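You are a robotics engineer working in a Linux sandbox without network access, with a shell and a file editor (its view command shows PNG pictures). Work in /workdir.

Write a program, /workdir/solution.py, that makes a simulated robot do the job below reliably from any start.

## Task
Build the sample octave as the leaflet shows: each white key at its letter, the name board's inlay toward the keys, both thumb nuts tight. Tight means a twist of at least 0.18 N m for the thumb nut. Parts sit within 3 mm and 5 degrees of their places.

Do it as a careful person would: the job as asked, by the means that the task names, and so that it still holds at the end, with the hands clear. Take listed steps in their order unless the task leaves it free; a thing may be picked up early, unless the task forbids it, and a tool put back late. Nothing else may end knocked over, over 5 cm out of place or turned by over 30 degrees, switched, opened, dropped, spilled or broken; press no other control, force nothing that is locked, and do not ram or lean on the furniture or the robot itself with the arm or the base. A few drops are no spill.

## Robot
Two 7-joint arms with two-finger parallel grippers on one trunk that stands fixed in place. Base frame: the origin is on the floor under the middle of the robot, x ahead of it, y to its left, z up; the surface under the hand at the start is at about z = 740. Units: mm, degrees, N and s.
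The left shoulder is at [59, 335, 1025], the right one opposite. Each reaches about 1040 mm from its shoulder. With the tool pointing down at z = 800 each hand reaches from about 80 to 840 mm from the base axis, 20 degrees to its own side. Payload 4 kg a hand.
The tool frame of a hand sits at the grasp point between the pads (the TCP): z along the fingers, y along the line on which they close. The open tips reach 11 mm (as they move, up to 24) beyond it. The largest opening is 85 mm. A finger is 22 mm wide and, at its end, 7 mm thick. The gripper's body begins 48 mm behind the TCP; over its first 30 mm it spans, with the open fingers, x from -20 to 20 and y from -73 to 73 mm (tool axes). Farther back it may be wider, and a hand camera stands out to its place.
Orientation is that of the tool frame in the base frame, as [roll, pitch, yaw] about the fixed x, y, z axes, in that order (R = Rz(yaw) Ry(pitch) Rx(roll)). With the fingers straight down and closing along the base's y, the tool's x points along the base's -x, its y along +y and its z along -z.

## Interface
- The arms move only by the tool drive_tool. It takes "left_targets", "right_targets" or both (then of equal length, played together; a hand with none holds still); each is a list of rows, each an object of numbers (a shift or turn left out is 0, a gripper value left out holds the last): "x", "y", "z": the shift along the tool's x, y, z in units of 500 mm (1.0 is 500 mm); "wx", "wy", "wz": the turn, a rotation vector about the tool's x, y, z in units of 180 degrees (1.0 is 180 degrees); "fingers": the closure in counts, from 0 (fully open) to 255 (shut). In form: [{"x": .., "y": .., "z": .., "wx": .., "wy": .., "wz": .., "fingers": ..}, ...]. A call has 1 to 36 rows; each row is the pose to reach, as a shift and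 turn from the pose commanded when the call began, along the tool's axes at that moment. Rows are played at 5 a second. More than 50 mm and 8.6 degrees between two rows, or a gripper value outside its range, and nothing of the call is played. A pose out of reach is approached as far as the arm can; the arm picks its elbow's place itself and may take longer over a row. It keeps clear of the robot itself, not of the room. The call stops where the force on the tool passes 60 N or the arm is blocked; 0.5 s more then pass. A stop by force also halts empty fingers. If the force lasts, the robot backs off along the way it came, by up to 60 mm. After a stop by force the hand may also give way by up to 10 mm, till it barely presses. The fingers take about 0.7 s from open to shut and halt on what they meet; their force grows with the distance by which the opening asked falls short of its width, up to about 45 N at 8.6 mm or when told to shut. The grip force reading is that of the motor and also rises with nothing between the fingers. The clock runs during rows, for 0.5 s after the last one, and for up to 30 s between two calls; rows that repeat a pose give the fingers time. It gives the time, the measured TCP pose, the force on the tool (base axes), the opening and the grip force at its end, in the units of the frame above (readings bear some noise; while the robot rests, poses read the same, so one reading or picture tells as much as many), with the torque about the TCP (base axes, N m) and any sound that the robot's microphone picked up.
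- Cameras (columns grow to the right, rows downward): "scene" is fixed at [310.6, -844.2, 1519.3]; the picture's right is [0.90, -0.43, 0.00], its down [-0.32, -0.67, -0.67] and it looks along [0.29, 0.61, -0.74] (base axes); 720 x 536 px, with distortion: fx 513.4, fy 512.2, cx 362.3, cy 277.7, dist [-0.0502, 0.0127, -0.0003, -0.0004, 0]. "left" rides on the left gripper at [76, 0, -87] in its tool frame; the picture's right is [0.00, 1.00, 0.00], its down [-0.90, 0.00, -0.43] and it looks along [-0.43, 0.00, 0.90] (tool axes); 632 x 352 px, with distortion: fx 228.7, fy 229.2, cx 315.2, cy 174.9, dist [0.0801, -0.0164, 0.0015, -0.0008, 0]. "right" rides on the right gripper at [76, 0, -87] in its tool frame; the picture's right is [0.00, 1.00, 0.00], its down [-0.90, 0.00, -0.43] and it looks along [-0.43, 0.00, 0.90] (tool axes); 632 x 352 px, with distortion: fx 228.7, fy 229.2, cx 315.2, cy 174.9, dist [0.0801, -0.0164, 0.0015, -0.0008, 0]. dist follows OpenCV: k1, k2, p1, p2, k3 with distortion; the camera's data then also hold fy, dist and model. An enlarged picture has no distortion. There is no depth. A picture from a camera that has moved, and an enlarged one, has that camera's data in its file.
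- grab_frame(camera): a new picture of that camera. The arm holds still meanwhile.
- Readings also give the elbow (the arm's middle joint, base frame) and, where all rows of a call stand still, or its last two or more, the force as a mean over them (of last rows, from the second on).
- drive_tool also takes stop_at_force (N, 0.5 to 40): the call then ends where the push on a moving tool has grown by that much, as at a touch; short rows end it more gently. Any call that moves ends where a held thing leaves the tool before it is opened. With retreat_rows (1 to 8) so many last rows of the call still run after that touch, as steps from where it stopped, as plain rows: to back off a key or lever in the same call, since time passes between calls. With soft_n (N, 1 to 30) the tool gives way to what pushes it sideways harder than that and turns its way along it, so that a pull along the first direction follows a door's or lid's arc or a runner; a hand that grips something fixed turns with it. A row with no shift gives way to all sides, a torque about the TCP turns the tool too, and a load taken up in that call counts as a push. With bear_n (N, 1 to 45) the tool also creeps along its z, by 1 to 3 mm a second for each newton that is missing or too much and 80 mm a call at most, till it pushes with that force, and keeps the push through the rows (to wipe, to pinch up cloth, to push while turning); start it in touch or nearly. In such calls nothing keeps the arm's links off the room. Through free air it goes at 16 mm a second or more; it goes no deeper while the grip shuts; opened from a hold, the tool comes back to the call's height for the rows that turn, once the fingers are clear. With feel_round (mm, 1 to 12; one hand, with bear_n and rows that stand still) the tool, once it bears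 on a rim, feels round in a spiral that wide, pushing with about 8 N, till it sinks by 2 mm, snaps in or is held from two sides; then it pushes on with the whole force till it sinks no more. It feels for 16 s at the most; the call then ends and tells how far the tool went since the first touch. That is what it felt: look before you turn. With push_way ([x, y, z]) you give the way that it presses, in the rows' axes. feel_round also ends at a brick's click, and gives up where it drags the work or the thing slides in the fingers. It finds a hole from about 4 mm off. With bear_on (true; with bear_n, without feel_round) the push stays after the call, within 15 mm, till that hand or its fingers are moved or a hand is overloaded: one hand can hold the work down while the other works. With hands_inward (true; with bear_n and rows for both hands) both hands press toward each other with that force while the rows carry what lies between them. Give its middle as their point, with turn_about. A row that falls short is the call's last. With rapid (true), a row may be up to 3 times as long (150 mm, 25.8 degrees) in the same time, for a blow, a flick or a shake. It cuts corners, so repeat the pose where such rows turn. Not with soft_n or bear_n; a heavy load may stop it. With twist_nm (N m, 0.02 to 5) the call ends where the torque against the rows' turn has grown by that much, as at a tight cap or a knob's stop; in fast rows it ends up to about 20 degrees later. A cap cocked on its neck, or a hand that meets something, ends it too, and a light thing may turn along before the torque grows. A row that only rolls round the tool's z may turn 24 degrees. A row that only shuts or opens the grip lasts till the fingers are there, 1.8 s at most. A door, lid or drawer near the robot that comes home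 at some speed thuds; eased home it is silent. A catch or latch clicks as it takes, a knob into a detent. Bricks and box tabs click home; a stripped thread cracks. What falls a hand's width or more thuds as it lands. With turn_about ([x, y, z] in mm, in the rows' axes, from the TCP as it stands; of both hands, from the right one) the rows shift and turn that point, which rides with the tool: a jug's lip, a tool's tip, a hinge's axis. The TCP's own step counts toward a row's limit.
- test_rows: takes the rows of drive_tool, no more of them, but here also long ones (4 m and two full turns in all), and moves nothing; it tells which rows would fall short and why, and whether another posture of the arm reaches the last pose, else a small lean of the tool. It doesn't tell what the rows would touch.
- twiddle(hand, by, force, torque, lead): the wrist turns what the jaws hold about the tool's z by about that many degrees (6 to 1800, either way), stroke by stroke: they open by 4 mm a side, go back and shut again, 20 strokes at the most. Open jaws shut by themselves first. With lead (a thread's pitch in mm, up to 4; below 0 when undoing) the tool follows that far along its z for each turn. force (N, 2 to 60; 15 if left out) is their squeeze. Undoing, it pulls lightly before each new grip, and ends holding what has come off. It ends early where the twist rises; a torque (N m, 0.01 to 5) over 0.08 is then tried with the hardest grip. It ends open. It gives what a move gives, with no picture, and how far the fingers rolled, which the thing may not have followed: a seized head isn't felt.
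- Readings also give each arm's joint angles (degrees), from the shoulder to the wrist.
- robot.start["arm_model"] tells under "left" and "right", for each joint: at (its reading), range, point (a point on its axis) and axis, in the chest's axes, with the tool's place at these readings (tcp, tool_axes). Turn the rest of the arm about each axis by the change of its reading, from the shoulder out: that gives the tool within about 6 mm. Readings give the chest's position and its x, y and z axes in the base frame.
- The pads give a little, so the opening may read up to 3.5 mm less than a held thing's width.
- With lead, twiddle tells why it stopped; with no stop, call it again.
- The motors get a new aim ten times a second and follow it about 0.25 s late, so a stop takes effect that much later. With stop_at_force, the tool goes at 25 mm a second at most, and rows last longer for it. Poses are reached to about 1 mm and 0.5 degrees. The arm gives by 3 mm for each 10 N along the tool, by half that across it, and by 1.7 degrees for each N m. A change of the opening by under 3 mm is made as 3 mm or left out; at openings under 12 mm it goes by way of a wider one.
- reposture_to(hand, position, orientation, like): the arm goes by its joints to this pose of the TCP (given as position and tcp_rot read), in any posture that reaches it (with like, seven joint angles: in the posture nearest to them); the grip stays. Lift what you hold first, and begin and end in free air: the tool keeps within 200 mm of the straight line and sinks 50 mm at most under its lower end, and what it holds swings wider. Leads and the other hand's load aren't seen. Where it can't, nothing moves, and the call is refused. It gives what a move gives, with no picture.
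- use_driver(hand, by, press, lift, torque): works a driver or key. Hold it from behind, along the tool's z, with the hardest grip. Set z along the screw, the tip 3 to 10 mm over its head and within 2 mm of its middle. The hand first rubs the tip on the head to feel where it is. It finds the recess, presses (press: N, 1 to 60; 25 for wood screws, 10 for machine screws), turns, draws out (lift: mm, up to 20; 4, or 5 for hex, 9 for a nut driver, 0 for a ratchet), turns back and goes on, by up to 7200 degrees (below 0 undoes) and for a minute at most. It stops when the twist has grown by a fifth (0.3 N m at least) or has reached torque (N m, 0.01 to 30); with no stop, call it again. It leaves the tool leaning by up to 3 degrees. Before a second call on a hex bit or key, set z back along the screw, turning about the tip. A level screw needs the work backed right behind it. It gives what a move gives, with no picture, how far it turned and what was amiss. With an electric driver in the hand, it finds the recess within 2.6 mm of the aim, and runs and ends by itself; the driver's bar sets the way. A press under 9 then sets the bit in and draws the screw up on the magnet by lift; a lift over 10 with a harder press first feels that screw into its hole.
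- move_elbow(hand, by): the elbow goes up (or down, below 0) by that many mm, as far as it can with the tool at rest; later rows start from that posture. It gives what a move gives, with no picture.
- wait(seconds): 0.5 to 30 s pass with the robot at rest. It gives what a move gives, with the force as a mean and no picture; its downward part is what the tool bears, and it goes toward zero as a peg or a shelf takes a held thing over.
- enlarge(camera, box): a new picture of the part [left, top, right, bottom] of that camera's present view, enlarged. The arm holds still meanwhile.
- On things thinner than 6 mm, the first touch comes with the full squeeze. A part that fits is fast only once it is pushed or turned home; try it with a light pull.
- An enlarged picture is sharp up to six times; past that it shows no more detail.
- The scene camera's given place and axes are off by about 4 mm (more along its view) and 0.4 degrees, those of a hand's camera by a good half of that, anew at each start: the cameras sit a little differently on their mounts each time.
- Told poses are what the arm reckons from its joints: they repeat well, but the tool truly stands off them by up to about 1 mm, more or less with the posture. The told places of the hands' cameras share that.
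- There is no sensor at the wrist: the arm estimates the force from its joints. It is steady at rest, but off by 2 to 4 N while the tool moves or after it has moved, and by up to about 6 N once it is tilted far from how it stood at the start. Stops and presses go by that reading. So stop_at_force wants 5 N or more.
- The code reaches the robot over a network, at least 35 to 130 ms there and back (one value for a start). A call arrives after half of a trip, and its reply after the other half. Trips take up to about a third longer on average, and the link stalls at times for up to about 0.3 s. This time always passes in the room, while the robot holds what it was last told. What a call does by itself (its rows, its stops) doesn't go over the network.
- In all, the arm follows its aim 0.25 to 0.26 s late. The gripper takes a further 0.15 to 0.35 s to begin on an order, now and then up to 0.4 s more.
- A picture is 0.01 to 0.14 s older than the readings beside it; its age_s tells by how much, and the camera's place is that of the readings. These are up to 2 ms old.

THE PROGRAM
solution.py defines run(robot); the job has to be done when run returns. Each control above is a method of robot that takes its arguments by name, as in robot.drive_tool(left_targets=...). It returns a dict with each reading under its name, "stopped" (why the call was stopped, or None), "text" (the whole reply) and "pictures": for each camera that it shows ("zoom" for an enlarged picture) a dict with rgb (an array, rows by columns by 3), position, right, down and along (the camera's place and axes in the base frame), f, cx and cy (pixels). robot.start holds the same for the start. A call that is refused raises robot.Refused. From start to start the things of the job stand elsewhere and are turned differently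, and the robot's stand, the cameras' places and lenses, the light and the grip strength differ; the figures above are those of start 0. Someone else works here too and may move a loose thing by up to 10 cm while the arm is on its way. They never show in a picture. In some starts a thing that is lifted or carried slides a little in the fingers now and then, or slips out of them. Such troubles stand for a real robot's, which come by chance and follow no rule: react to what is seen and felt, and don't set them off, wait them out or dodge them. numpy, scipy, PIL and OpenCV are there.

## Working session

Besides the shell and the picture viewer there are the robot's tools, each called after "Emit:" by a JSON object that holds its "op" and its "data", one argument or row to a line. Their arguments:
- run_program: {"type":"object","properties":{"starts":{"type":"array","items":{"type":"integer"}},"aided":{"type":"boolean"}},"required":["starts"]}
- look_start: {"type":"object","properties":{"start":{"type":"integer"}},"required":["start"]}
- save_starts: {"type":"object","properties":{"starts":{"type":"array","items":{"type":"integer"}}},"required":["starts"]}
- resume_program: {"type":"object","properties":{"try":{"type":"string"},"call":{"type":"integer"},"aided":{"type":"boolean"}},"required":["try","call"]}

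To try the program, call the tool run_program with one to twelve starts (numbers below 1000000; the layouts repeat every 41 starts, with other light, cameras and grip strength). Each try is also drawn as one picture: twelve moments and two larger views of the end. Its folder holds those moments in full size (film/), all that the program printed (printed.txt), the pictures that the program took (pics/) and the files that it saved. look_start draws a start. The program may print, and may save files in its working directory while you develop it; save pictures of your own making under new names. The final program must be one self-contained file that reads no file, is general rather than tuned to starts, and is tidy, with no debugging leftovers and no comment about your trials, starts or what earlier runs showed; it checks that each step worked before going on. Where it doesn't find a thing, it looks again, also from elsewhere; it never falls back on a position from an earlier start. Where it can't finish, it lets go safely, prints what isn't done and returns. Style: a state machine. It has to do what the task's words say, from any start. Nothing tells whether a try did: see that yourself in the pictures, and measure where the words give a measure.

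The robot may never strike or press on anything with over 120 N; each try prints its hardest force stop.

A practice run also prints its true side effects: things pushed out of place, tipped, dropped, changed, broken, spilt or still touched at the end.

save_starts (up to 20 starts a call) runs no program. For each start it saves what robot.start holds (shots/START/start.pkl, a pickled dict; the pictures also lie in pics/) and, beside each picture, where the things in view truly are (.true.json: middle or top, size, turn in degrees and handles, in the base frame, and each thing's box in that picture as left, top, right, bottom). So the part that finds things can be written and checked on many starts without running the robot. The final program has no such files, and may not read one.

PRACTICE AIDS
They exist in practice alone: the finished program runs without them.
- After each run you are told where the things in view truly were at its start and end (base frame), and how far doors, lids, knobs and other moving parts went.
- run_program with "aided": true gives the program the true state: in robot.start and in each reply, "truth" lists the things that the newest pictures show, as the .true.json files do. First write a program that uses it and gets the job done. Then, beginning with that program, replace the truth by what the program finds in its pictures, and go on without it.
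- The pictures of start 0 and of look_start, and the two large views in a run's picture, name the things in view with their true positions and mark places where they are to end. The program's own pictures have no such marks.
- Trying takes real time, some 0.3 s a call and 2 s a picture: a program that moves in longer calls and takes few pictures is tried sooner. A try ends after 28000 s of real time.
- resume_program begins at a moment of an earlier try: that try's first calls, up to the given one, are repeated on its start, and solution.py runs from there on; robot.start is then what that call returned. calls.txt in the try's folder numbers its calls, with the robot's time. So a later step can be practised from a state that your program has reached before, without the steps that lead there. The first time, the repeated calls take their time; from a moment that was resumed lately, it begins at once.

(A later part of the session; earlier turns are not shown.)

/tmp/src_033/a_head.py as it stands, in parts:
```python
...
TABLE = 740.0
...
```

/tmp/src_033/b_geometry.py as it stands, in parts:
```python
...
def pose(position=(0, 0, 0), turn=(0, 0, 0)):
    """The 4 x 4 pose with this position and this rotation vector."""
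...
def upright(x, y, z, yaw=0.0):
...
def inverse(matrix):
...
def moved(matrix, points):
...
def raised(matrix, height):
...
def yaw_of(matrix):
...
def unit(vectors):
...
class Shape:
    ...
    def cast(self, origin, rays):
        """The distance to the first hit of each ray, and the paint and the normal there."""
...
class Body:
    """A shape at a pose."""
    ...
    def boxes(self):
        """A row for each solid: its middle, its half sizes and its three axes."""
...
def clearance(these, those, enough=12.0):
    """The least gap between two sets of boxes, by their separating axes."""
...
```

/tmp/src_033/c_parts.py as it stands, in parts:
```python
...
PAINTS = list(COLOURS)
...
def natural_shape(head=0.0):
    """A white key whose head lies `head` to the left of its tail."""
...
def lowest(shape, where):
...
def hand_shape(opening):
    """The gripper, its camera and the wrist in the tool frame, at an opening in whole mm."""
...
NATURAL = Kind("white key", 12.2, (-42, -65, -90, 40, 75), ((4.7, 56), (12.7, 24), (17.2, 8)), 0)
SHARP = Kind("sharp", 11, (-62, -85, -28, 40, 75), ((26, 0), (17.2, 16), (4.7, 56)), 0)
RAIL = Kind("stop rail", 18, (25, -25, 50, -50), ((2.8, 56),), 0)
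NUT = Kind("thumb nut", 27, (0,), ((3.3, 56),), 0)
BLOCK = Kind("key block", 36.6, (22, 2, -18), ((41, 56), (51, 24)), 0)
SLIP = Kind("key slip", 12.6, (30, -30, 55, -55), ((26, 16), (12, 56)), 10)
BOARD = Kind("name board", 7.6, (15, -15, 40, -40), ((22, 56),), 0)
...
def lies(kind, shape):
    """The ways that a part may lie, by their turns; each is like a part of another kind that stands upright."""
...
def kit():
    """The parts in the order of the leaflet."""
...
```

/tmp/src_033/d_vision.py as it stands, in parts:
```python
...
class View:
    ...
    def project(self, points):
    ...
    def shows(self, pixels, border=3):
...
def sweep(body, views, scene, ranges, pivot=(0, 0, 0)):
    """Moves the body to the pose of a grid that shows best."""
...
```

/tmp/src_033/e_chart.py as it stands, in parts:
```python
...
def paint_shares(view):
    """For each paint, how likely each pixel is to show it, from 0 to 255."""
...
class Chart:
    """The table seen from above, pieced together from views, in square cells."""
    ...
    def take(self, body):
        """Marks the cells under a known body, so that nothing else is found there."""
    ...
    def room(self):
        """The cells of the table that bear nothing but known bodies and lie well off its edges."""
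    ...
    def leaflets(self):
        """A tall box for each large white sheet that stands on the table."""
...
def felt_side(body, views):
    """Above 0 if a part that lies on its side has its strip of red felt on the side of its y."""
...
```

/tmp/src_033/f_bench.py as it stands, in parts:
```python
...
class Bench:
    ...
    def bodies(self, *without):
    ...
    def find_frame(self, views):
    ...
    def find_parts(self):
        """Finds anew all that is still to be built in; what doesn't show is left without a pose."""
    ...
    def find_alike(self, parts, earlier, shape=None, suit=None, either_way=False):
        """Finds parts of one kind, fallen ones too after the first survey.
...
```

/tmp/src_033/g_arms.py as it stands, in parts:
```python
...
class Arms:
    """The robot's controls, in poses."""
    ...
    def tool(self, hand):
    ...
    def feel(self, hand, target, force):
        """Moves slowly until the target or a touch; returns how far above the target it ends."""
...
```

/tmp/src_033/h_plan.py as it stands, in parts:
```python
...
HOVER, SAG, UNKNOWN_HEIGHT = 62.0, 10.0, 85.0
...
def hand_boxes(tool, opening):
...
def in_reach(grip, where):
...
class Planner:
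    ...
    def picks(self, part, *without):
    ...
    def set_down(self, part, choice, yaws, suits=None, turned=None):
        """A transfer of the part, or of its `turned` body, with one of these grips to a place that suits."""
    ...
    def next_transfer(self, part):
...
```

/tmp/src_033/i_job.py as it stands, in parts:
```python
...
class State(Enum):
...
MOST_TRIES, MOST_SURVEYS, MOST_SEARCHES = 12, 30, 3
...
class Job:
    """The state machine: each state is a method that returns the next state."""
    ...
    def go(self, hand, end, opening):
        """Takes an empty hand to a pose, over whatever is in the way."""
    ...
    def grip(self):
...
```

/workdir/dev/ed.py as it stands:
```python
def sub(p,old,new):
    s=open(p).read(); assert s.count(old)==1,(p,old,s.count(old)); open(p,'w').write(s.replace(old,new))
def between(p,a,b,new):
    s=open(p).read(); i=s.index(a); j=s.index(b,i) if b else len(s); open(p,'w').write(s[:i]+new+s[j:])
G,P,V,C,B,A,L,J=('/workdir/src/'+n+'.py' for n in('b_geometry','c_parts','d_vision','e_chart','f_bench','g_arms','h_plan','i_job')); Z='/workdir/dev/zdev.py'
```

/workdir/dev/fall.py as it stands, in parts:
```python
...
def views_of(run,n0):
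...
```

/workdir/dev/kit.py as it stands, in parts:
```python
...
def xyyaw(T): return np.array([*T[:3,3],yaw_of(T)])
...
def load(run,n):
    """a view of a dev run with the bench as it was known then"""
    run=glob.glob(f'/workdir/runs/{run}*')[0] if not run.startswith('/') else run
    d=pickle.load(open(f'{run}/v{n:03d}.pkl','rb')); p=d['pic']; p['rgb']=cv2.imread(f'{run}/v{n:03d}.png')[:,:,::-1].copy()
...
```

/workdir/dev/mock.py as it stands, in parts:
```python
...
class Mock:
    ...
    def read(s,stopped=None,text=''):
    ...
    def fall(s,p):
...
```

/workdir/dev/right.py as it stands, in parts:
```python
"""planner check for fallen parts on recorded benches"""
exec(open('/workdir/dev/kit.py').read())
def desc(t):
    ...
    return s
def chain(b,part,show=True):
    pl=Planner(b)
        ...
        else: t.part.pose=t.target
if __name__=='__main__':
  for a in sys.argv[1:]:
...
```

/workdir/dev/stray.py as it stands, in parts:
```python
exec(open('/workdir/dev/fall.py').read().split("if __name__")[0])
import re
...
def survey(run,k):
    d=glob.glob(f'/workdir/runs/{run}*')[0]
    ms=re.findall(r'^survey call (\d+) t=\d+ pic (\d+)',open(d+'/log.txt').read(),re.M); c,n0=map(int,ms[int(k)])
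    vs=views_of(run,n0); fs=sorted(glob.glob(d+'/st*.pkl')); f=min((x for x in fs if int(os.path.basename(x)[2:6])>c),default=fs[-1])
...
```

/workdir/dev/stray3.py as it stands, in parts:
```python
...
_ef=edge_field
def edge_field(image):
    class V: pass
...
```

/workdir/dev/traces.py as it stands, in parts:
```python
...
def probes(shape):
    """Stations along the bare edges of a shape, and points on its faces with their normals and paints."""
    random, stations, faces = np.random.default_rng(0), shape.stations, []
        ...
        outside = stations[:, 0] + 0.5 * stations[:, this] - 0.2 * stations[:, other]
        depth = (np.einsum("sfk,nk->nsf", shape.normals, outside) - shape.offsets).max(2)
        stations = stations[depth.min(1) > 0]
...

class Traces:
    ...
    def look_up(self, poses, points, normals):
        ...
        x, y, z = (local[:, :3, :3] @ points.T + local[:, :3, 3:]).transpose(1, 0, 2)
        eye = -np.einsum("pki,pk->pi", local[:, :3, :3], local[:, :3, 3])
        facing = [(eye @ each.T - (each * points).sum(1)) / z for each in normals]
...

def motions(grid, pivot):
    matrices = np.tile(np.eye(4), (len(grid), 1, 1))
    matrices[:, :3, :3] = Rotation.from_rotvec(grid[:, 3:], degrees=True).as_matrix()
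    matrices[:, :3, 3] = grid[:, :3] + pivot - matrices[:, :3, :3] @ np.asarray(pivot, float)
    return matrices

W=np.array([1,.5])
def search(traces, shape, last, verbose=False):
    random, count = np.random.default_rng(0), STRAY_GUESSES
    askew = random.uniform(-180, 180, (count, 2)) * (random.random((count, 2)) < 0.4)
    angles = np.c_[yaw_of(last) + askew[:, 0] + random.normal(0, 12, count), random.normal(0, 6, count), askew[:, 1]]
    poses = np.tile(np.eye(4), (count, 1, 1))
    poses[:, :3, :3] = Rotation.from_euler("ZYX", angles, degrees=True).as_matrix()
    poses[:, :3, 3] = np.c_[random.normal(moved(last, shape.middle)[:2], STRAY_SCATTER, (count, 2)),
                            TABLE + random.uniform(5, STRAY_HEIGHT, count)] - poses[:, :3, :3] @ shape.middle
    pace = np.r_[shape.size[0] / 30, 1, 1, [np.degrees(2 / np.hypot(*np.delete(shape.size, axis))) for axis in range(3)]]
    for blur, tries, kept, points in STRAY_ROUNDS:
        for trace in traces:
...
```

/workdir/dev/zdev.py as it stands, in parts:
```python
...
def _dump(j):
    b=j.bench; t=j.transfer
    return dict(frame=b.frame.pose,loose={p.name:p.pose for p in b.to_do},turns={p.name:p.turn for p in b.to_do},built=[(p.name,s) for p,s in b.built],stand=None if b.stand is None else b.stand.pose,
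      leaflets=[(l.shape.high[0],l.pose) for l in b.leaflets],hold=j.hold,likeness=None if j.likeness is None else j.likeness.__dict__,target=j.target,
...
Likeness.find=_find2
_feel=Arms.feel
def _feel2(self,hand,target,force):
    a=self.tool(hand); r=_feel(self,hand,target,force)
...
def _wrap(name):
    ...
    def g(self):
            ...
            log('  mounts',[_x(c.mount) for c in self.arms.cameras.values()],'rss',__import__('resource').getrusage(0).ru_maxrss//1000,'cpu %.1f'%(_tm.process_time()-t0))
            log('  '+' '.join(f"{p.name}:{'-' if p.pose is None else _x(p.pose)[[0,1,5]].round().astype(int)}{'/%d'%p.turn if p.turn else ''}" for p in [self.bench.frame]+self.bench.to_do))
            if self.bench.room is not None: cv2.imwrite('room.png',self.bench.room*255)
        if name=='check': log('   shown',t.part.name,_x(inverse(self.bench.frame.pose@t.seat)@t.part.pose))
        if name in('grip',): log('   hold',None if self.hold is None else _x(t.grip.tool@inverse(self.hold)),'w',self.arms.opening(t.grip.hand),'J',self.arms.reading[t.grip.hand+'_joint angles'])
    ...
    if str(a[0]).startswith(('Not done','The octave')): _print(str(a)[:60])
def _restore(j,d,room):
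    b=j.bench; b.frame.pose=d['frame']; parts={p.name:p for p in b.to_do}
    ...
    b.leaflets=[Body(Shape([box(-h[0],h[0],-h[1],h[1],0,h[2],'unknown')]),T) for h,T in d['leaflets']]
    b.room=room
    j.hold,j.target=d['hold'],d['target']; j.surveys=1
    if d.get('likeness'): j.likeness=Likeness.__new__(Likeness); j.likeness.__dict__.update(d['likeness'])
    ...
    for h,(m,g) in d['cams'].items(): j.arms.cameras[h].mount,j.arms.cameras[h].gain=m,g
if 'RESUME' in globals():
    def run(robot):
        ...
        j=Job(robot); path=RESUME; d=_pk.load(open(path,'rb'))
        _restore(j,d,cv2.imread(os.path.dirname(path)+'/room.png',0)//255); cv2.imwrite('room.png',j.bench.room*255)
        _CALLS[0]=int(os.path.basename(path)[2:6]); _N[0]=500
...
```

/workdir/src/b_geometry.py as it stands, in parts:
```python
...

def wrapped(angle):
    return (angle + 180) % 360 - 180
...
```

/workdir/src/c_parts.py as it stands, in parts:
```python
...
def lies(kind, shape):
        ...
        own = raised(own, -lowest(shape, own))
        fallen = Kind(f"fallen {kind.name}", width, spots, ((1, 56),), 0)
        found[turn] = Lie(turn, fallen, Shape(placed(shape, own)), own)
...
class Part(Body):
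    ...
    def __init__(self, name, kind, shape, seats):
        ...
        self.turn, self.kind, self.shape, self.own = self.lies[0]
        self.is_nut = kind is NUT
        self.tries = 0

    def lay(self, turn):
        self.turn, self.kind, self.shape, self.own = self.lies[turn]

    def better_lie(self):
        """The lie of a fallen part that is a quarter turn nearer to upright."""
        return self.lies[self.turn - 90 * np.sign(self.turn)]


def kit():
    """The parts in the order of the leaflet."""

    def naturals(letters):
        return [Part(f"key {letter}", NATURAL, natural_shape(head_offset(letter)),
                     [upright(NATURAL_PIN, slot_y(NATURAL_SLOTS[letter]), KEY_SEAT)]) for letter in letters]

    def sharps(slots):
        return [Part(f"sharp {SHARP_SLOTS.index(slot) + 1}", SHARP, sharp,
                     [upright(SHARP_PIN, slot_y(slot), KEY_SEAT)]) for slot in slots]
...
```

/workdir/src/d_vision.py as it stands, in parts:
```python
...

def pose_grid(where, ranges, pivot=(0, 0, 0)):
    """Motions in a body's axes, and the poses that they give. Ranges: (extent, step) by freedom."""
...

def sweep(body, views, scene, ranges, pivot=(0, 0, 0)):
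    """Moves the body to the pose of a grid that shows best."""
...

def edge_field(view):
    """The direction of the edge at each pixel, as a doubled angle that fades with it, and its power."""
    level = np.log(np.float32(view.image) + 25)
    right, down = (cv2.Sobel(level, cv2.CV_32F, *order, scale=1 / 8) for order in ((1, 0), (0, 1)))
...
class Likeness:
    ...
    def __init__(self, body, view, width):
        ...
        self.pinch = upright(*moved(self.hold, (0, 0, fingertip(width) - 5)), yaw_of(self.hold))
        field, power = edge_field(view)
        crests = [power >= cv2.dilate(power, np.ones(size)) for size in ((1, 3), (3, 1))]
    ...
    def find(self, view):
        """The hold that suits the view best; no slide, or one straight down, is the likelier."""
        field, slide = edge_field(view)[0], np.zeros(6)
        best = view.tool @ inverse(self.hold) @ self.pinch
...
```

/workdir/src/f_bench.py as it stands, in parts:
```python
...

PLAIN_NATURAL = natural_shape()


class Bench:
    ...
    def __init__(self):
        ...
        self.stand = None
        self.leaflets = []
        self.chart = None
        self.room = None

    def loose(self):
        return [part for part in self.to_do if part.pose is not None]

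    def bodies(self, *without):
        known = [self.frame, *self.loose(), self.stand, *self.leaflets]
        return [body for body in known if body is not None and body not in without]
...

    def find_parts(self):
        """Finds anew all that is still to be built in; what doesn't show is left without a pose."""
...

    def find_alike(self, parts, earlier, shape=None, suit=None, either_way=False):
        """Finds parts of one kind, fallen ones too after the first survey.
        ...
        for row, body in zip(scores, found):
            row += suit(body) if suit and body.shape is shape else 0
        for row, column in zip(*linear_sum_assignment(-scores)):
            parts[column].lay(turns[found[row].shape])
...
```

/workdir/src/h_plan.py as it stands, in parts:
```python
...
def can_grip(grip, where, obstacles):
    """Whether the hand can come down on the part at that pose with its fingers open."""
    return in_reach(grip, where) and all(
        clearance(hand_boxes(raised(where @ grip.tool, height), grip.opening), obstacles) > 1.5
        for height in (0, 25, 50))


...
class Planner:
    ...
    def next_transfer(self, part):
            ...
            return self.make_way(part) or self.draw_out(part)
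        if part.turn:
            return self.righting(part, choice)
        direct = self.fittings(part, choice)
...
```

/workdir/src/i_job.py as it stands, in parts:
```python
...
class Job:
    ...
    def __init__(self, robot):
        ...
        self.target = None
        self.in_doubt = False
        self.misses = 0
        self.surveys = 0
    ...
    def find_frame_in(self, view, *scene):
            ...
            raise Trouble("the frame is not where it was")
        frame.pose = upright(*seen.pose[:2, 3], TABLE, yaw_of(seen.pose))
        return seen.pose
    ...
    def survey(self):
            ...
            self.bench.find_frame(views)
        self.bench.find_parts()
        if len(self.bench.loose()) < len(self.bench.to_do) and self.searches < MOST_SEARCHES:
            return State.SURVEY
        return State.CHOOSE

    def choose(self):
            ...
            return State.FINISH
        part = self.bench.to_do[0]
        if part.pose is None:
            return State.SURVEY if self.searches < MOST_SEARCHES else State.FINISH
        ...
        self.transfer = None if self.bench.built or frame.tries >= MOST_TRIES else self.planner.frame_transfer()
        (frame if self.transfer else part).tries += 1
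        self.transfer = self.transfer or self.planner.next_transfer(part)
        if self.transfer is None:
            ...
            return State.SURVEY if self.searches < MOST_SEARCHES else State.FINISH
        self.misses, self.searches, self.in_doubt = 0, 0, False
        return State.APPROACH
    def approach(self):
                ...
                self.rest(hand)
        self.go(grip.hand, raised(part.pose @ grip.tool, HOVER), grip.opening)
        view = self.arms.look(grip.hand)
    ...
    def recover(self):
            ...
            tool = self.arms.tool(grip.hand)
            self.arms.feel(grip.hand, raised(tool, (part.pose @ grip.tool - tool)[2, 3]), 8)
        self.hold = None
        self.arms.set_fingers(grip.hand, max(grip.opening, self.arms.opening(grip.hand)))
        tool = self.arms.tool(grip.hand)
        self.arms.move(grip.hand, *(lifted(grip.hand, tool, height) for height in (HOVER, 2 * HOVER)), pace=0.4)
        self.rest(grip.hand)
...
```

View /tmp/m.png

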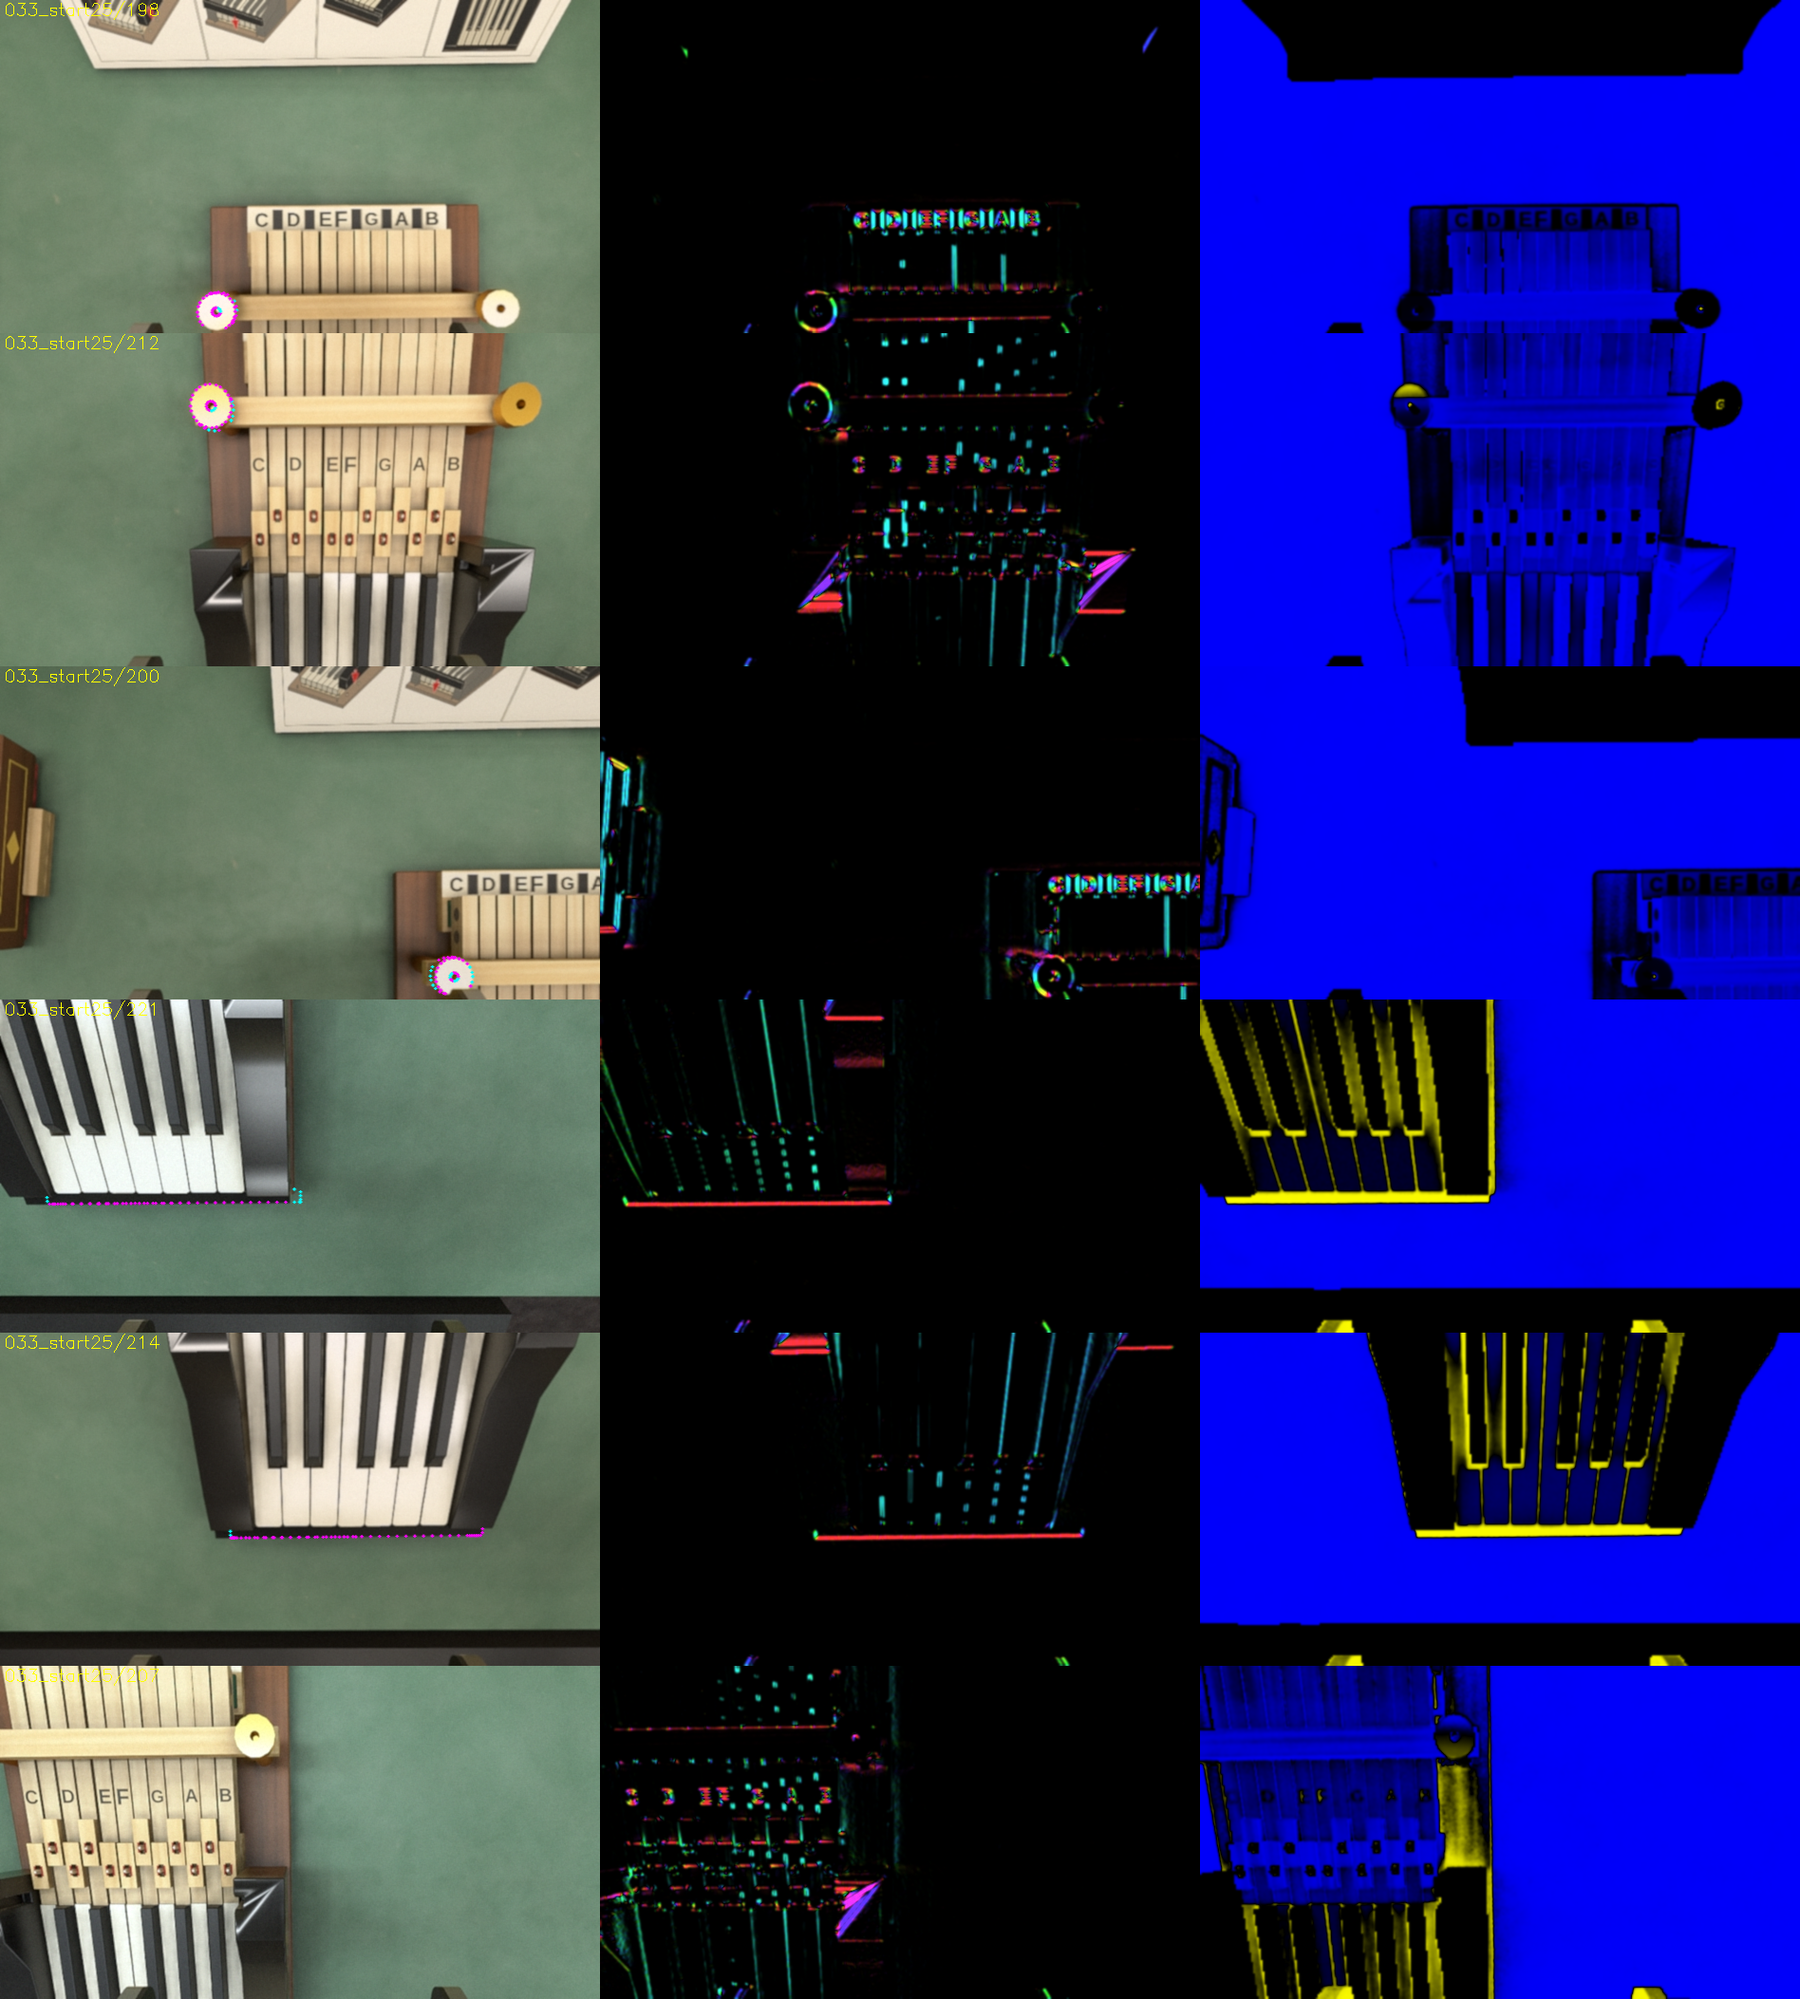

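```bash
cd /workdir; cat > src/e_strays.py <<'E'


# ------------------------------------------------------------------------------------ strays
# A part that has fallen onto other things may lie at any height and angle.

STRAY_SCATTER, STRAY_HEIGHT, STRAY_GUESSES, LEAST_STRAY_SCORE = 75.0, 115.0, 60000, 0.25
# The rounds of the search: blur in pixels, tries from each pose, poses kept, points tested.
STRAY_ROUNDS = ((7, 1, 800, 24), (7, 25, 300, 30), (4, 50, 150, 45), (3, 80, 80, 60),
                (2, 120, 40, 80), (1, 200, 12, 120))


@lru_cache(maxsize=None)
def probes(shape):
    """Stations along the bare edges of a shape, and points on its faces with their normals and paints."""
    random, stations, faces = np.random.default_rng(0), shape.stations, []
    for this, other in ((2, 3), (3, 2)):
        outside = stations[:, 0] + 0.5 * stations[:, this] - 0.2 * stations[:, other]
        height = (np.einsum("sfk,nk->nsf", shape.normals, outside) - shape.offsets).max(2)
        stations = stations[height.min(1) > 0]
    for direction in np.vstack([np.eye(3), -np.eye(3)]):
        eye, count = shape.middle + 1e5 * direction, int(shape.size.prod() / abs(shape.size @ direction))
        rays = unit(shape.middle + random.uniform(-0.5, 0.5, (count, 3)) * shape.size - eye)
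        distance, paint, normal = shape.cast(eye, rays)
        faces.append(np.c_[eye + rays * np.minimum(distance, 1e6)[:, None], normal, paint][paint > 0])
    return np.float32(random.permutation(stations)), np.float32(random.permutation(np.vstack(faces)))


class Traces:
    """What the known bodies don't account for in a view: the edges, and the pixels of another paint."""

    def __init__(self, view, scene, table):
        self.view, (rows, columns) = view, view.image.shape[:2]
        pixels = np.stack(np.meshgrid(np.arange(0.5, columns, 2), np.arange(0.5, rows, 2)), -1)
        rays = view.rays(pixels.reshape(-1, 2))
        distance, paint, colour = view.cast(scene, rays)
        cells = Chart.cells(view.pose[:2, 3] + rays[:, :2] * distance[:, None])
        paint[(paint == PAINTS.index("table")) & (table[cells[:, 0], cells[:, 1]] == 0)] = 0

        def image(values, way=cv2.INTER_NEAREST):
            return cv2.resize(np.float32(values).reshape(*pixels.shape[:2], -1), (columns, rows), interpolation=way)

        self.depth, paint = image(distance * (rays @ view.pose[:3, 2])), np.int32(image(paint))[..., None]
        drawn = cv2.GaussianBlur(image(colour, cv2.INTER_LINEAR), (0, 0), 1.5)
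        seen, known = edge_field(view.image)[0], cv2.GaussianBlur(edge_field(drawn)[0], (0, 0), 1.5)
        novel = np.clip(1 - 4 * (unit(seen) * known).sum(2), 0, 1) * np.linalg.norm(seen, axis=2)
        shares = paint_shares(view)
        shares["wood"] = shares["hole"] = shares["wood"] + shares["hole"]
        shares = np.dstack([shares.get(name, 0 * shares["wood"]) for name in PAINTS]) / np.float32(255)
        gains = shares - np.take_along_axis(shares, paint, 2)
        self.sharp = self.maps = np.dstack([seen * novel[..., None], gains]) * (paint > 0)

    def blur(self, blur):
        self.maps = cv2.GaussianBlur(self.sharp, (0, 0), blur)
        self.maps[..., :2] *= np.hypot(1, blur / 1.2)

    def look_up(self, local, points):
        """For points of a body at many poses in the camera's axes: their lines of sight, their
        places in the maps, whether they are in the picture, and whether nothing known hides them."""
        x, y, z = (local[:, :3, :3] @ points.T + local[:, :3, 3:]).transpose(1, 0, 2)
        sight = np.array([x / z, y / z])
        column, row = np.int32(self.view.focal * sight + np.float32(self.view.centre + 0.5)[:, None, None])
        inside = (row >= 0) & (row < self.depth.shape[0]) & (column >= 0) & (column < self.depth.shape[1])
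        pixel = (row * self.depth.shape[1] + column) * inside
        return sight, pixel * self.maps.shape[2], inside, z < self.depth.take(pixel) + 4

    def support(self, poses, stations, faces):
        """For many poses of a body: what its edges and its faces account for, and how much of them is in view."""
        local = np.float32(inverse(self.view.pose) @ poses)
        eye = -np.einsum("pki,pk->pi", local[:, :3, :3], local[:, :3, 3])

        def facing(points, normals):
            return (eye @ normals.T - (normals * points).sum(1)) / np.linalg.norm(eye, axis=1, keepdims=True)

        sight, place, inside, bare = self.look_up(local, stations[:, 0])
        one, other = (facing(stations[:, 0], stations[:, side]) > 0 for side in (2, 3))
        edge = inside & ((one != other) | (one & ((stations[:, 2] * stations[:, 3]).sum(1) < 0.7)))
        tangent = (local[:, :3, :3] @ stations[:, 1].T).transpose(1, 0, 2)
        right, down = tangent[:2] - sight * tangent[2]
        along = self.maps.take(place) * (down ** 2 - right ** 2) - 2 * self.maps.take(place + 1) * right * down
        edges = np.clip(along / (right ** 2 + down ** 2 + 1e-9), 0, 0.8) * edge * bare
        _, place, inside, bare = self.look_up(local, faces[:, :3])
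        area = np.maximum(facing(faces[:, :3], faces[:, 3:6]), 0) * inside
        gains = self.maps.take(place + 2 + np.int32(faces[:, 6])) * area * bare
        return np.array([[edges.sum(1), gains.sum(1) / 2], [edge.sum(1), area.sum(1)]])


class Search:
    """Looks for a shape in any pose, round the place where it was last known to be."""

    def __init__(self, shape, last, views, scene, table):
        self.shape, self.last, self.scene = shape, last, scene
        spot = moved(last, shape.middle)
        near = [view for view in views if view.shows(view.project(spot), -90)]
        self.views = sorted(near, key=lambda view: np.linalg.norm(view.pose[:3, 3] - spot))[:10]
        self.traces = [Traces(view, scene, table) for view in self.views]
        self.random = np.random.default_rng(0)

    def scores(self, poses, points=120):
        stations, faces = (some[:points] for some in probes(self.shape))
        sums = (sum(traces.support(some, stations, faces) for traces in self.traces)
                for some in np.array_split(poses, 1 + len(poses) // 2000))
        return np.concatenate([(shown / (in_view + 0.3 * points)).sum(0) for shown, in_view in sums])

    def guesses(self, count):
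        """Random poses, most of them turned about as the part was."""
        yaw, roll = self.random.uniform(-180, 180, (2, count)) * (self.random.random((2, count)) < 0.4)
        angles = np.c_[self.random.normal(yaw_of(self.last) + yaw, 12), self.random.normal(0, 6, count), roll]
        spots = self.random.normal(moved(self.last, self.shape.middle)[:2], STRAY_SCATTER, (count, 2))
        poses = np.tile(np.eye(4), (count, 1, 1))
        poses[:, :3, :3] = Rotation.from_euler("ZYX", angles, degrees=True).as_matrix()
        poses[:, :3, 3] = np.c_[spots, TABLE + self.random.uniform(5, STRAY_HEIGHT, count)]
        return poses @ pose(-self.shape.middle)

    def changes(self, count, reach):
        """Random motions that shift the shape's edges by about `reach`; some also roll it over or round."""
        size, middle = self.shape.size, self.shape.middle
        pace = np.r_[size[0] / 30, 1, 1, [np.degrees(2 / np.hypot(*np.delete(size, axis))) for axis in range(3)]]
        steps = self.random.normal(0, reach * pace, (count, 6)) * self.random.uniform(0.1, 1.2, (count, 1))
        rolls = np.outer(self.random.choice([0] * 12 + [90, 180, -90], count), np.eye(6)[3])
        swings = np.outer(self.random.choice([0] * 6 + [180], count), np.eye(6)[5])
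        return motions(steps, middle) @ motions(rolls, middle) @ motions(swings, middle)

    def best(self):
        """The score and the pose that suit the traces best; one that cuts into known bodies scores less."""
        poses = self.guesses(STRAY_GUESSES)
        for blur, tries, kept, points in STRAY_ROUNDS:
            for traces in self.traces:
                traces.blur(blur)
            changes = self.changes(len(poses) * tries, blur)
            changes[::tries] = np.eye(4)
            poses = np.repeat(poses, tries, 0) @ changes
            scores = self.scores(poses, points)
            best = scores.reshape(-1, tries).argmax(1) + np.arange(0, len(poses), tries)
            poses = poses[best[np.argsort(-scores[best])[:kept]]]
        obstacles, rated = np.vstack([other.boxes() for other in self.scene]), []
        for body in (Body(self.shape, where) for where in poses):
            fit([body], self.views, self.scene, (5, 5, 5, 10, 3, 3), pivot=self.shape.middle)
            gap = min(clearance(body.boxes(), obstacles), lowest(self.shape, body.pose) - TABLE)
            rated.append((self.scores(body.pose[None])[0] - 0.01 * max(abs(gap) - 3, 0), body.pose))
        return max(rated, key=lambda item: item[0])
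E
python3 - <<'E'
exec(open('dev/ed.py').read())
between(V,"def pose_grid(","def sweep(",'''def motions(grid, pivot):
    """A matrix for each row of a shift and a rotation vector about the pivot."""
    matrices = np.tile(np.eye(4), (len(grid), 1, 1))
    matrices[:, :3, :3] = Rotation.from_rotvec(grid[:, 3:], degrees=True).as_matrix()
    matrices[:, :3, 3] = grid[:, :3] + pivot - matrices[:, :3, :3] @ np.asarray(pivot, float)
    return matrices


def pose_grid(where, ranges, pivot=(0, 0, 0)):
    """Motions in a body's axes, and the poses that they give. Ranges: (extent, step) by freedom."""
    axes = [np.arange(-extent, extent + step / 2, step) for extent, step in
            (ranges.get(freedom, (0, 1)) for freedom in range(6))]
    grid = np.array(list(itertools.product(*axes)), float)
    return grid, where @ motions(grid, pivot)


''')
sub(V,"def edge_field(view):","def edge_field(image):")
sub(V,"np.log(np.float32(view.image) + 25)","np.log(np.float32(image) + 25)")
sub(V,"field, power = edge_field(view)","field, power = edge_field(view.image)")
sub(V,"edge_field(view)[0], np.zeros(6)","edge_field(view.image)[0], np.zeros(6)")
sub(G,'''def wrapped(angle):''','''def grounded(matrix):
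    """The upright pose on the table under this one."""
    return upright(*matrix[:2, 3], TABLE, yaw_of(matrix))


def wrapped(angle):''')
sub(P,'width, spots, ((1, 56),), 0)','width, spots, ((1, 56), (5, 24)), 0)')
sub(P,'''        self.is_nut = kind is NUT
        self.tries = 0

    def lay(self, turn):
        self.turn, self.kind, self.shape, self.own = self.lies[turn]
''','''        self.is_nut = kind is NUT
        self.propped = False
        self.last = None
        self.tries = 0

    def lay(self, turn):
        self.turn, self.kind, self.shape, self.own = self.lies[turn]

    def lay_as(self, where):
        """Takes the lie that is nearest to this pose of the upright part; it may rest on other things."""
        spins = range(0, 360, 10 if self.is_nut else 360 if -90 in self.lies else 180)
        options = [(lie.turn, where @ upright(0, 0, 0, spin) @ inverse(lie.own))
                   for lie in self.lies.values() for spin in spins]
        turn, self.pose = max(options, key=lambda option: option[1][2, 2])
        self.lay(turn)
        corners = np.vstack([self.shape.low, self.shape.high])
        self.propped = abs(moved(self.pose - grounded(self.pose), corners)).max() > 3
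        if not self.propped:
            self.pose = grounded(self.pose)
''')
sub(B,'''        self.leaflets = []
        self.chart = None
        self.room = None
''','''        self.leaflets = []
        self.unseen = {}
        self.chart = None
        self.table = None
        self.room = None
''')
sub(B,"known = [self.frame, *self.loose(), self.stand, *self.leaflets]","known = [self.frame, *self.loose(), self.stand, *self.leaflets, *self.unseen.values()]")
between(B,"    def find_parts(self):","    def find_alike(",'''    def find_parts(self, troubled):
        """Finds anew all that is still to be built in; what doesn't show is left without a pose."""
        self.stand, self.leaflets, self.unseen = None, [], {}
        for part in self.loose():
            part.last, part.pose, part.propped = grounded(part.pose), None, False
            part.lay(0)
        finders = {NATURAL: self.find_naturals, BLOCK: self.find_blocks, BOARD: self.find_board}
        for kind in (NATURAL, SHARP, RAIL, BLOCK, SLIP, BOARD, NUT):
            parts = [part for part in self.to_do if part.kind is kind]
            if parts:
                finders.get(kind, self.find_alike)(parts, [part.last for part in parts if part.last is not None])
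        for part in self.loose():
            if part.turn == 90 and part.lies[0].kind in (RAIL, BOARD) and felt_side(part, self.chart.views) < 0:
                part.pose = part.pose @ upright(0, 0, 0, 180)
        self.leaflets, room = self.chart.leaflets(), self.chart.room()
        self.table = room if self.table is None else self.table
        self.room = cv2.erode(room, np.ones((1, 2 * int(BERTH / Chart.CELL) + 1), np.uint8))
        self.find_strays(troubled)
        self.chart = None

    def find_strays(self, troubled):
        """Looks on top of other things for the troubled part, and for those that have gone from sight.

        These count as being where they were as long as they are unseen.
        """
        self.unseen = {part: Body(part.shape, part.last) for part in self.to_do
                       if part.pose is None and part.last is not None}
        for part in [troubled] * (troubled in self.to_do) + [part for part in self.unseen if part is not troubled]:
            search = Search(part.lies[0].shape, part.last, self.chart.views,
                            self.bodies(part, self.unseen.get(part)), self.table)
            score, where = search.best()
            rival = 0 if part.pose is None else search.scores((part.pose @ part.own)[None])[0]
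            if score > max(LEAST_STRAY_SCORE, rival + 0.12):
                part.lay_as(where)
                self.unseen.pop(part, None)

''')
sub(B,'''            row += suit(body) if suit and body.shape is shape else 0
''','''            row -= [0 if part.last is None else np.linalg.norm((body.pose - part.last)[:3, 3]) / 2000 for part in parts]
            row += suit(body) if suit and body.shape is shape else 0
''')
sub(B,"PLAIN_NATURAL = natural_shape()\n","PLAIN_NATURAL = natural_shape()\nBERTH = 40.0  # to either side of unknown things, whose thin parts may not show\n")
sub(L,'''    return in_reach(grip, where) and all(
        clearance(hand_boxes(raised(where @ grip.tool, height), grip.opening), obstacles) > 1.5
        for height in (0, 25, 50))
''','''    return (in_reach(grip, where)
            and all(clearance(hand_boxes(where @ raised(grip.tool, height), grip.opening), obstacles) > 1.5
                    for height in (2, 25, 50))
            and lowest(hand_shape(round(grip.opening)), where @ grip.tool) > TABLE - 2)
''')
sub(L,'''        if part.turn:
            return self.righting''','''        if part.propped:
            return self.set_down(part, choice[:90], yaw_of(part.pose) + np.array([0, 90, -90, 45, -45]))
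        if part.turn:
            return self.righting''')
sub(J,'''        self.bench.find_parts()
        if len(self.bench.loose()) < len(self.bench.to_do) and self.searches < MOST_SEARCHES:
            return State.SURVEY
        return State.CHOOSE
''','''        self.bench.find_parts(self.troubled)
        loose = self.bench.loose()
        complete = len(loose) == len(self.bench.to_do) or any(part.propped for part in loose)
        return State.CHOOSE if complete or self.searches >= MOST_SEARCHES else State.SURVEY
''')
sub(J,'''        part = self.bench.to_do[0]
        if part.pose is None:''','''        part = next((part for part in self.bench.loose() if part.propped), self.bench.to_do[0])
        if part.pose is None:''')
sub(J,'''        (frame if self.transfer else part).tries += 1
''','''        (frame if self.transfer else self.bench.to_do[0]).tries += 1
''')
sub(J,"self.misses, self.searches, self.in_doubt = 0, 0, False","self.misses, self.searches, self.in_doubt = 0, 0, part.propped")
sub(J,"self.go(grip.hand, raised(part.pose @ grip.tool, HOVER), grip.opening)","self.go(grip.hand, part.pose @ raised(grip.tool, HOVER), grip.opening)")
sub(J,"        self.in_doubt = False\n","        self.troubled = None\n        self.in_doubt = False\n")
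sub(J,"        frame.pose = upright(*seen.pose[:2, 3], TABLE, yaw_of(seen.pose))","        frame.pose = grounded(seen.pose)")
sub(J,'''            self.arms.feel(grip.hand, raised(tool, (part.pose @ grip.tool - tool)[2, 3]), 8)
        self.hold = None
''','''            self.arms.feel(grip.hand, raised(tool, (part.pose @ grip.tool - tool)[2, 3]), 8)
        if self.hold is not None:
            part.pose = grounded(self.arms.tool(grip.hand) @ inverse(self.hold))
        self.hold, self.troubled = None, part
''')
sub(Z,"""{'/%d'%p.turn if p.turn else ''}" for p in [self.bench.frame]""","""{'/%d'%p.turn if p.turn else ''}{' PROPPED %s'%_x(p.pose).round() if p.propped else ''}" for p in [self.bench.frame]""")
sub(Z,"_feel=Arms.feel\n","""_best=Search.best
def _best2(self):
    s,T=_best(self); log('   stray',self.shape.size.round(),'last',_x(self.last)[[0,1,5]].round(),'score %.2f'%s,_x(T).round(1)); return s,T
Search.best=_best2
_feel=Arms.feel
""")
sub(Z,"turns={p.name:p.turn for p in b.to_do},","turns={p.name:p.turn for p in b.to_do},propped={p.name:p.propped for p in b.to_do},lasts={p.name:p.last for p in b.to_do},troubled=j.troubled and j.troubled.name,unseen=[p.name for p in b.unseen],")
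sub(Z,"    b.room=room\n","""    b.room=room; b.table=room if table is None else table
    for n,T in d.get('lasts',d['loose']).items(): parts[n].last=T
    for n,x in d.get('propped',{}).items(): parts[n].propped=x
    b.unseen={parts[n]:Body(parts[n].shape,parts[n].last) for n in d.get('unseen',())}; j.troubled=parts.get(d.get('troubled'))
""")
sub(Z,"def _restore(j,d,room):","def _restore(j,d,room,table=None):")
sub(Z,"cv2.imwrite('room.png',self.bench.room*255)\n        if name=='check'","cv2.imwrite('room.png',self.bench.room*255); cv2.imwrite('table.png',self.bench.table*255)\n        if name=='check'")
sub(Z,"_restore(j,d,cv2.imread(os.path.dirname(path)+'/room.png',0)//255);","_tb=cv2.imread(os.path.dirname(path)+'/table.png',0); _restore(j,d,cv2.imread(os.path.dirname(path)+'/room.png',0)//255,None if _tb is None else _tb//255); cv2.imwrite('table.png',j.bench.table*255);")
E
cat build.sh; ./build.sh; cat > dev/resurvey.py <<'E'
"""replays surveys of dev runs with the present finder: resurvey.py run:k[:troubled[:x,y]]"""
exec(open('/workdir/dev/fall.py').read().split("if __name__")[0])
import re
_src=open('/workdir/dev/zdev.py').read(); exec(_src[_src.index('def _restore'):_src.index("if 'RESUME'")])
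def D(T): return np.r_[T[:3,3],Rotation.from_matrix(T[:3,:3]).as_euler('ZYX',degrees=True)].round(1)
_best=Search.best
def _best2(self):
    t=time.process_time(); s,T=_best(self); print('   stray',self.shape.size.round(),'last',xyyaw(self.last).round(),'score %.2f'%s,D(T),'%.0fs'%(time.process_time()-t),flush=True); _best2.last=self; return s,T
Search.best=_best2
_scores=Search.scores
def _scores2(self,poses,*a):
    s=_scores(self,poses,*a)
    if sys._getframe(1).f_code.co_name=='find_strays': print('   rival',s,D(poses[0]))
    return s
Search.scores=_scores2
class FakeRobot: start={}
def job_at(d,f):
    j=Job(FakeRobot); tb=cv2.imread(d+'/table.png',0)
    _restore(j,pickle.load(open(f,'rb')),cv2.imread(d+'/room.png',0)//255,None if tb is None else tb//255); return j
def replay(a):
    run,k,*more=a.split(':'); d=glob.glob(f'/workdir/runs/{run}*')[0]
    c,n0=map(int,re.findall(r'^survey call (\d+) t=\d+ pic (\d+)',open(d+'/log.txt').read(),re.M)[int(k)])
    j=job_at(d,f'{d}/st{c:04d}_survey.pkl'); b=j.bench; vs=views_of(run,n0)
    if more: j.troubled=next(p for p in b.to_do if more[0] in p.name)
    if len(more)>1: x,y=map(float,more[1].split(',')); j.troubled.pose=upright(x,y,TABLE,yaw_of(j.troubled.pose))
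    if not os.path.exists(d+'/table.png'): b.table=cv2.dilate(cv2.morphologyEx(b.table,cv2.MORPH_CLOSE,np.ones((61,61),np.uint8)),np.ones((3,3),np.uint8))
    print(a,'troubled',j.troubled and j.troubled.name); t=time.process_time()
    b.find_frame(vs); b.find_parts(j.troubled); j.views=vs
    print('  %.0fs'%(time.process_time()-t),' '.join(f"{p.name}:{'-' if p.pose is None else D(p.pose).round().astype(int)}/{p.turn}{' PROPPED'*int(p.propped)}" for p in b.to_do if p.pose is None or p.turn or p.propped or p is j.troubled),flush=True)
    return j
exec(open('/workdir/dev/right.py').read().split("exec(open('/workdir/dev/kit.py').read())")[1].split("def chain")[0])
if __name__=='__main__':
  for a in sys.argv[1:]:
    j=replay(a)
    for p in j.bench.loose():
        if p.propped: t=time.process_time(); print('  plan',desc(j.planner.next_transfer(p)),len(j.planner.picks(p)),'%.1fs'%(time.process_time()-t))
E
python3 dev/resurvey.py "033_start27:1:key E:568,-274" 032_start90:-1:board 033_start22:1:"key B" 033_start24:2:"left thumb:760,-400"
```

```text
#!/bin/sh
# build.sh [extra dev files...] : solution.py = sources + extras
cd /workdir && cat src/[a-z]_*.py "$@" > solution.py && python3 -m py_compile solution.py && wc -l solution.py
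2104 solution.py
033_start27:1:key E:568,-274 troubled key E
   stray [329.  22.  30.] last [ 568. -274.  740.    1.] score 0.64 [ 588.4 -333.6  777.     1.6    2.    -0.4] 6s
   stray [278.  12.  37.] last [ 663. -332.  740.    1.] score 0.43 [ 662.6 -332.2  740.     0.9    0.4   -1.3] 5s
  99s key E:[ 588 -334  777    2    2    0]/0 PROPPED
  plan key E/0 right spot [-42.   0.  29.] z [-0.03 -0.01 -1.  ] op 26 -> [ 420. -440.  740.   92.] 252 0.5s
032_start90:-1:board troubled name board
   stray [181.   8.  44.] last [907. 348. 740.  14.] score 0.68 [901.9 368.6 750.7  11.1   4.8  71.4] 5s
  107s name board:[906 347 754  11   5 -19]/90 PROPPED
  plan name board/90 left spot [12.  0. 24.] z [ 0.5  -0.18 -0.85] op 58 -> [420. 240. 740. 101.] 15 0.3s
033_start22:1:key B troubled key B
   stray [329.  22.  30.] last [ 653. -427.  740.    0.] score 0.81 [ 651.3 -427.2  739.4    0.1    0.4    0.8] 4s
   rival [0.8] [ 651.3 -427.6  740.     0.1    0.    -0. ]
  83s key B:[ 651 -428  740    0    0    0]/0
033_start24:2:left thumb:760,-400 troubled left thumb nut
   stray [28. 28. 15.] last [ 760. -400.  740.  -11.] score 0.78 [ 760.7 -324.3  735.   120.    -0.     0.2] 4s
   rival [0.72] [ 760.6 -324.3  755.1   -6.    -0.  -180. ]
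  63s left thumb nut:[ 761 -324  740  174    0    0]/180[ WARN:0@0.517] global loadsave.cpp:275 findDecoder imread_('/workdir/runs/033_start27/table.png'): can't open/read file: check file path/integrity
[ WARN:0@83.624] global loadsave.cpp:275 findDecoder imread_('/workdir/runs/032_start90/table.png'): can't open/read file: check file path/integrity
[ WARN:0@177.683] global loadsave.cpp:275 findDecoder imread_('/workdir/runs/033_start22/table.png'): can't open/read file: check file path/integrity
[ WARN:0@245.800] global loadsave.cpp:275 findDecoder imread_('/workdir/runs/033_start24/table.png'): can't open/read file: check file path/integrity
```

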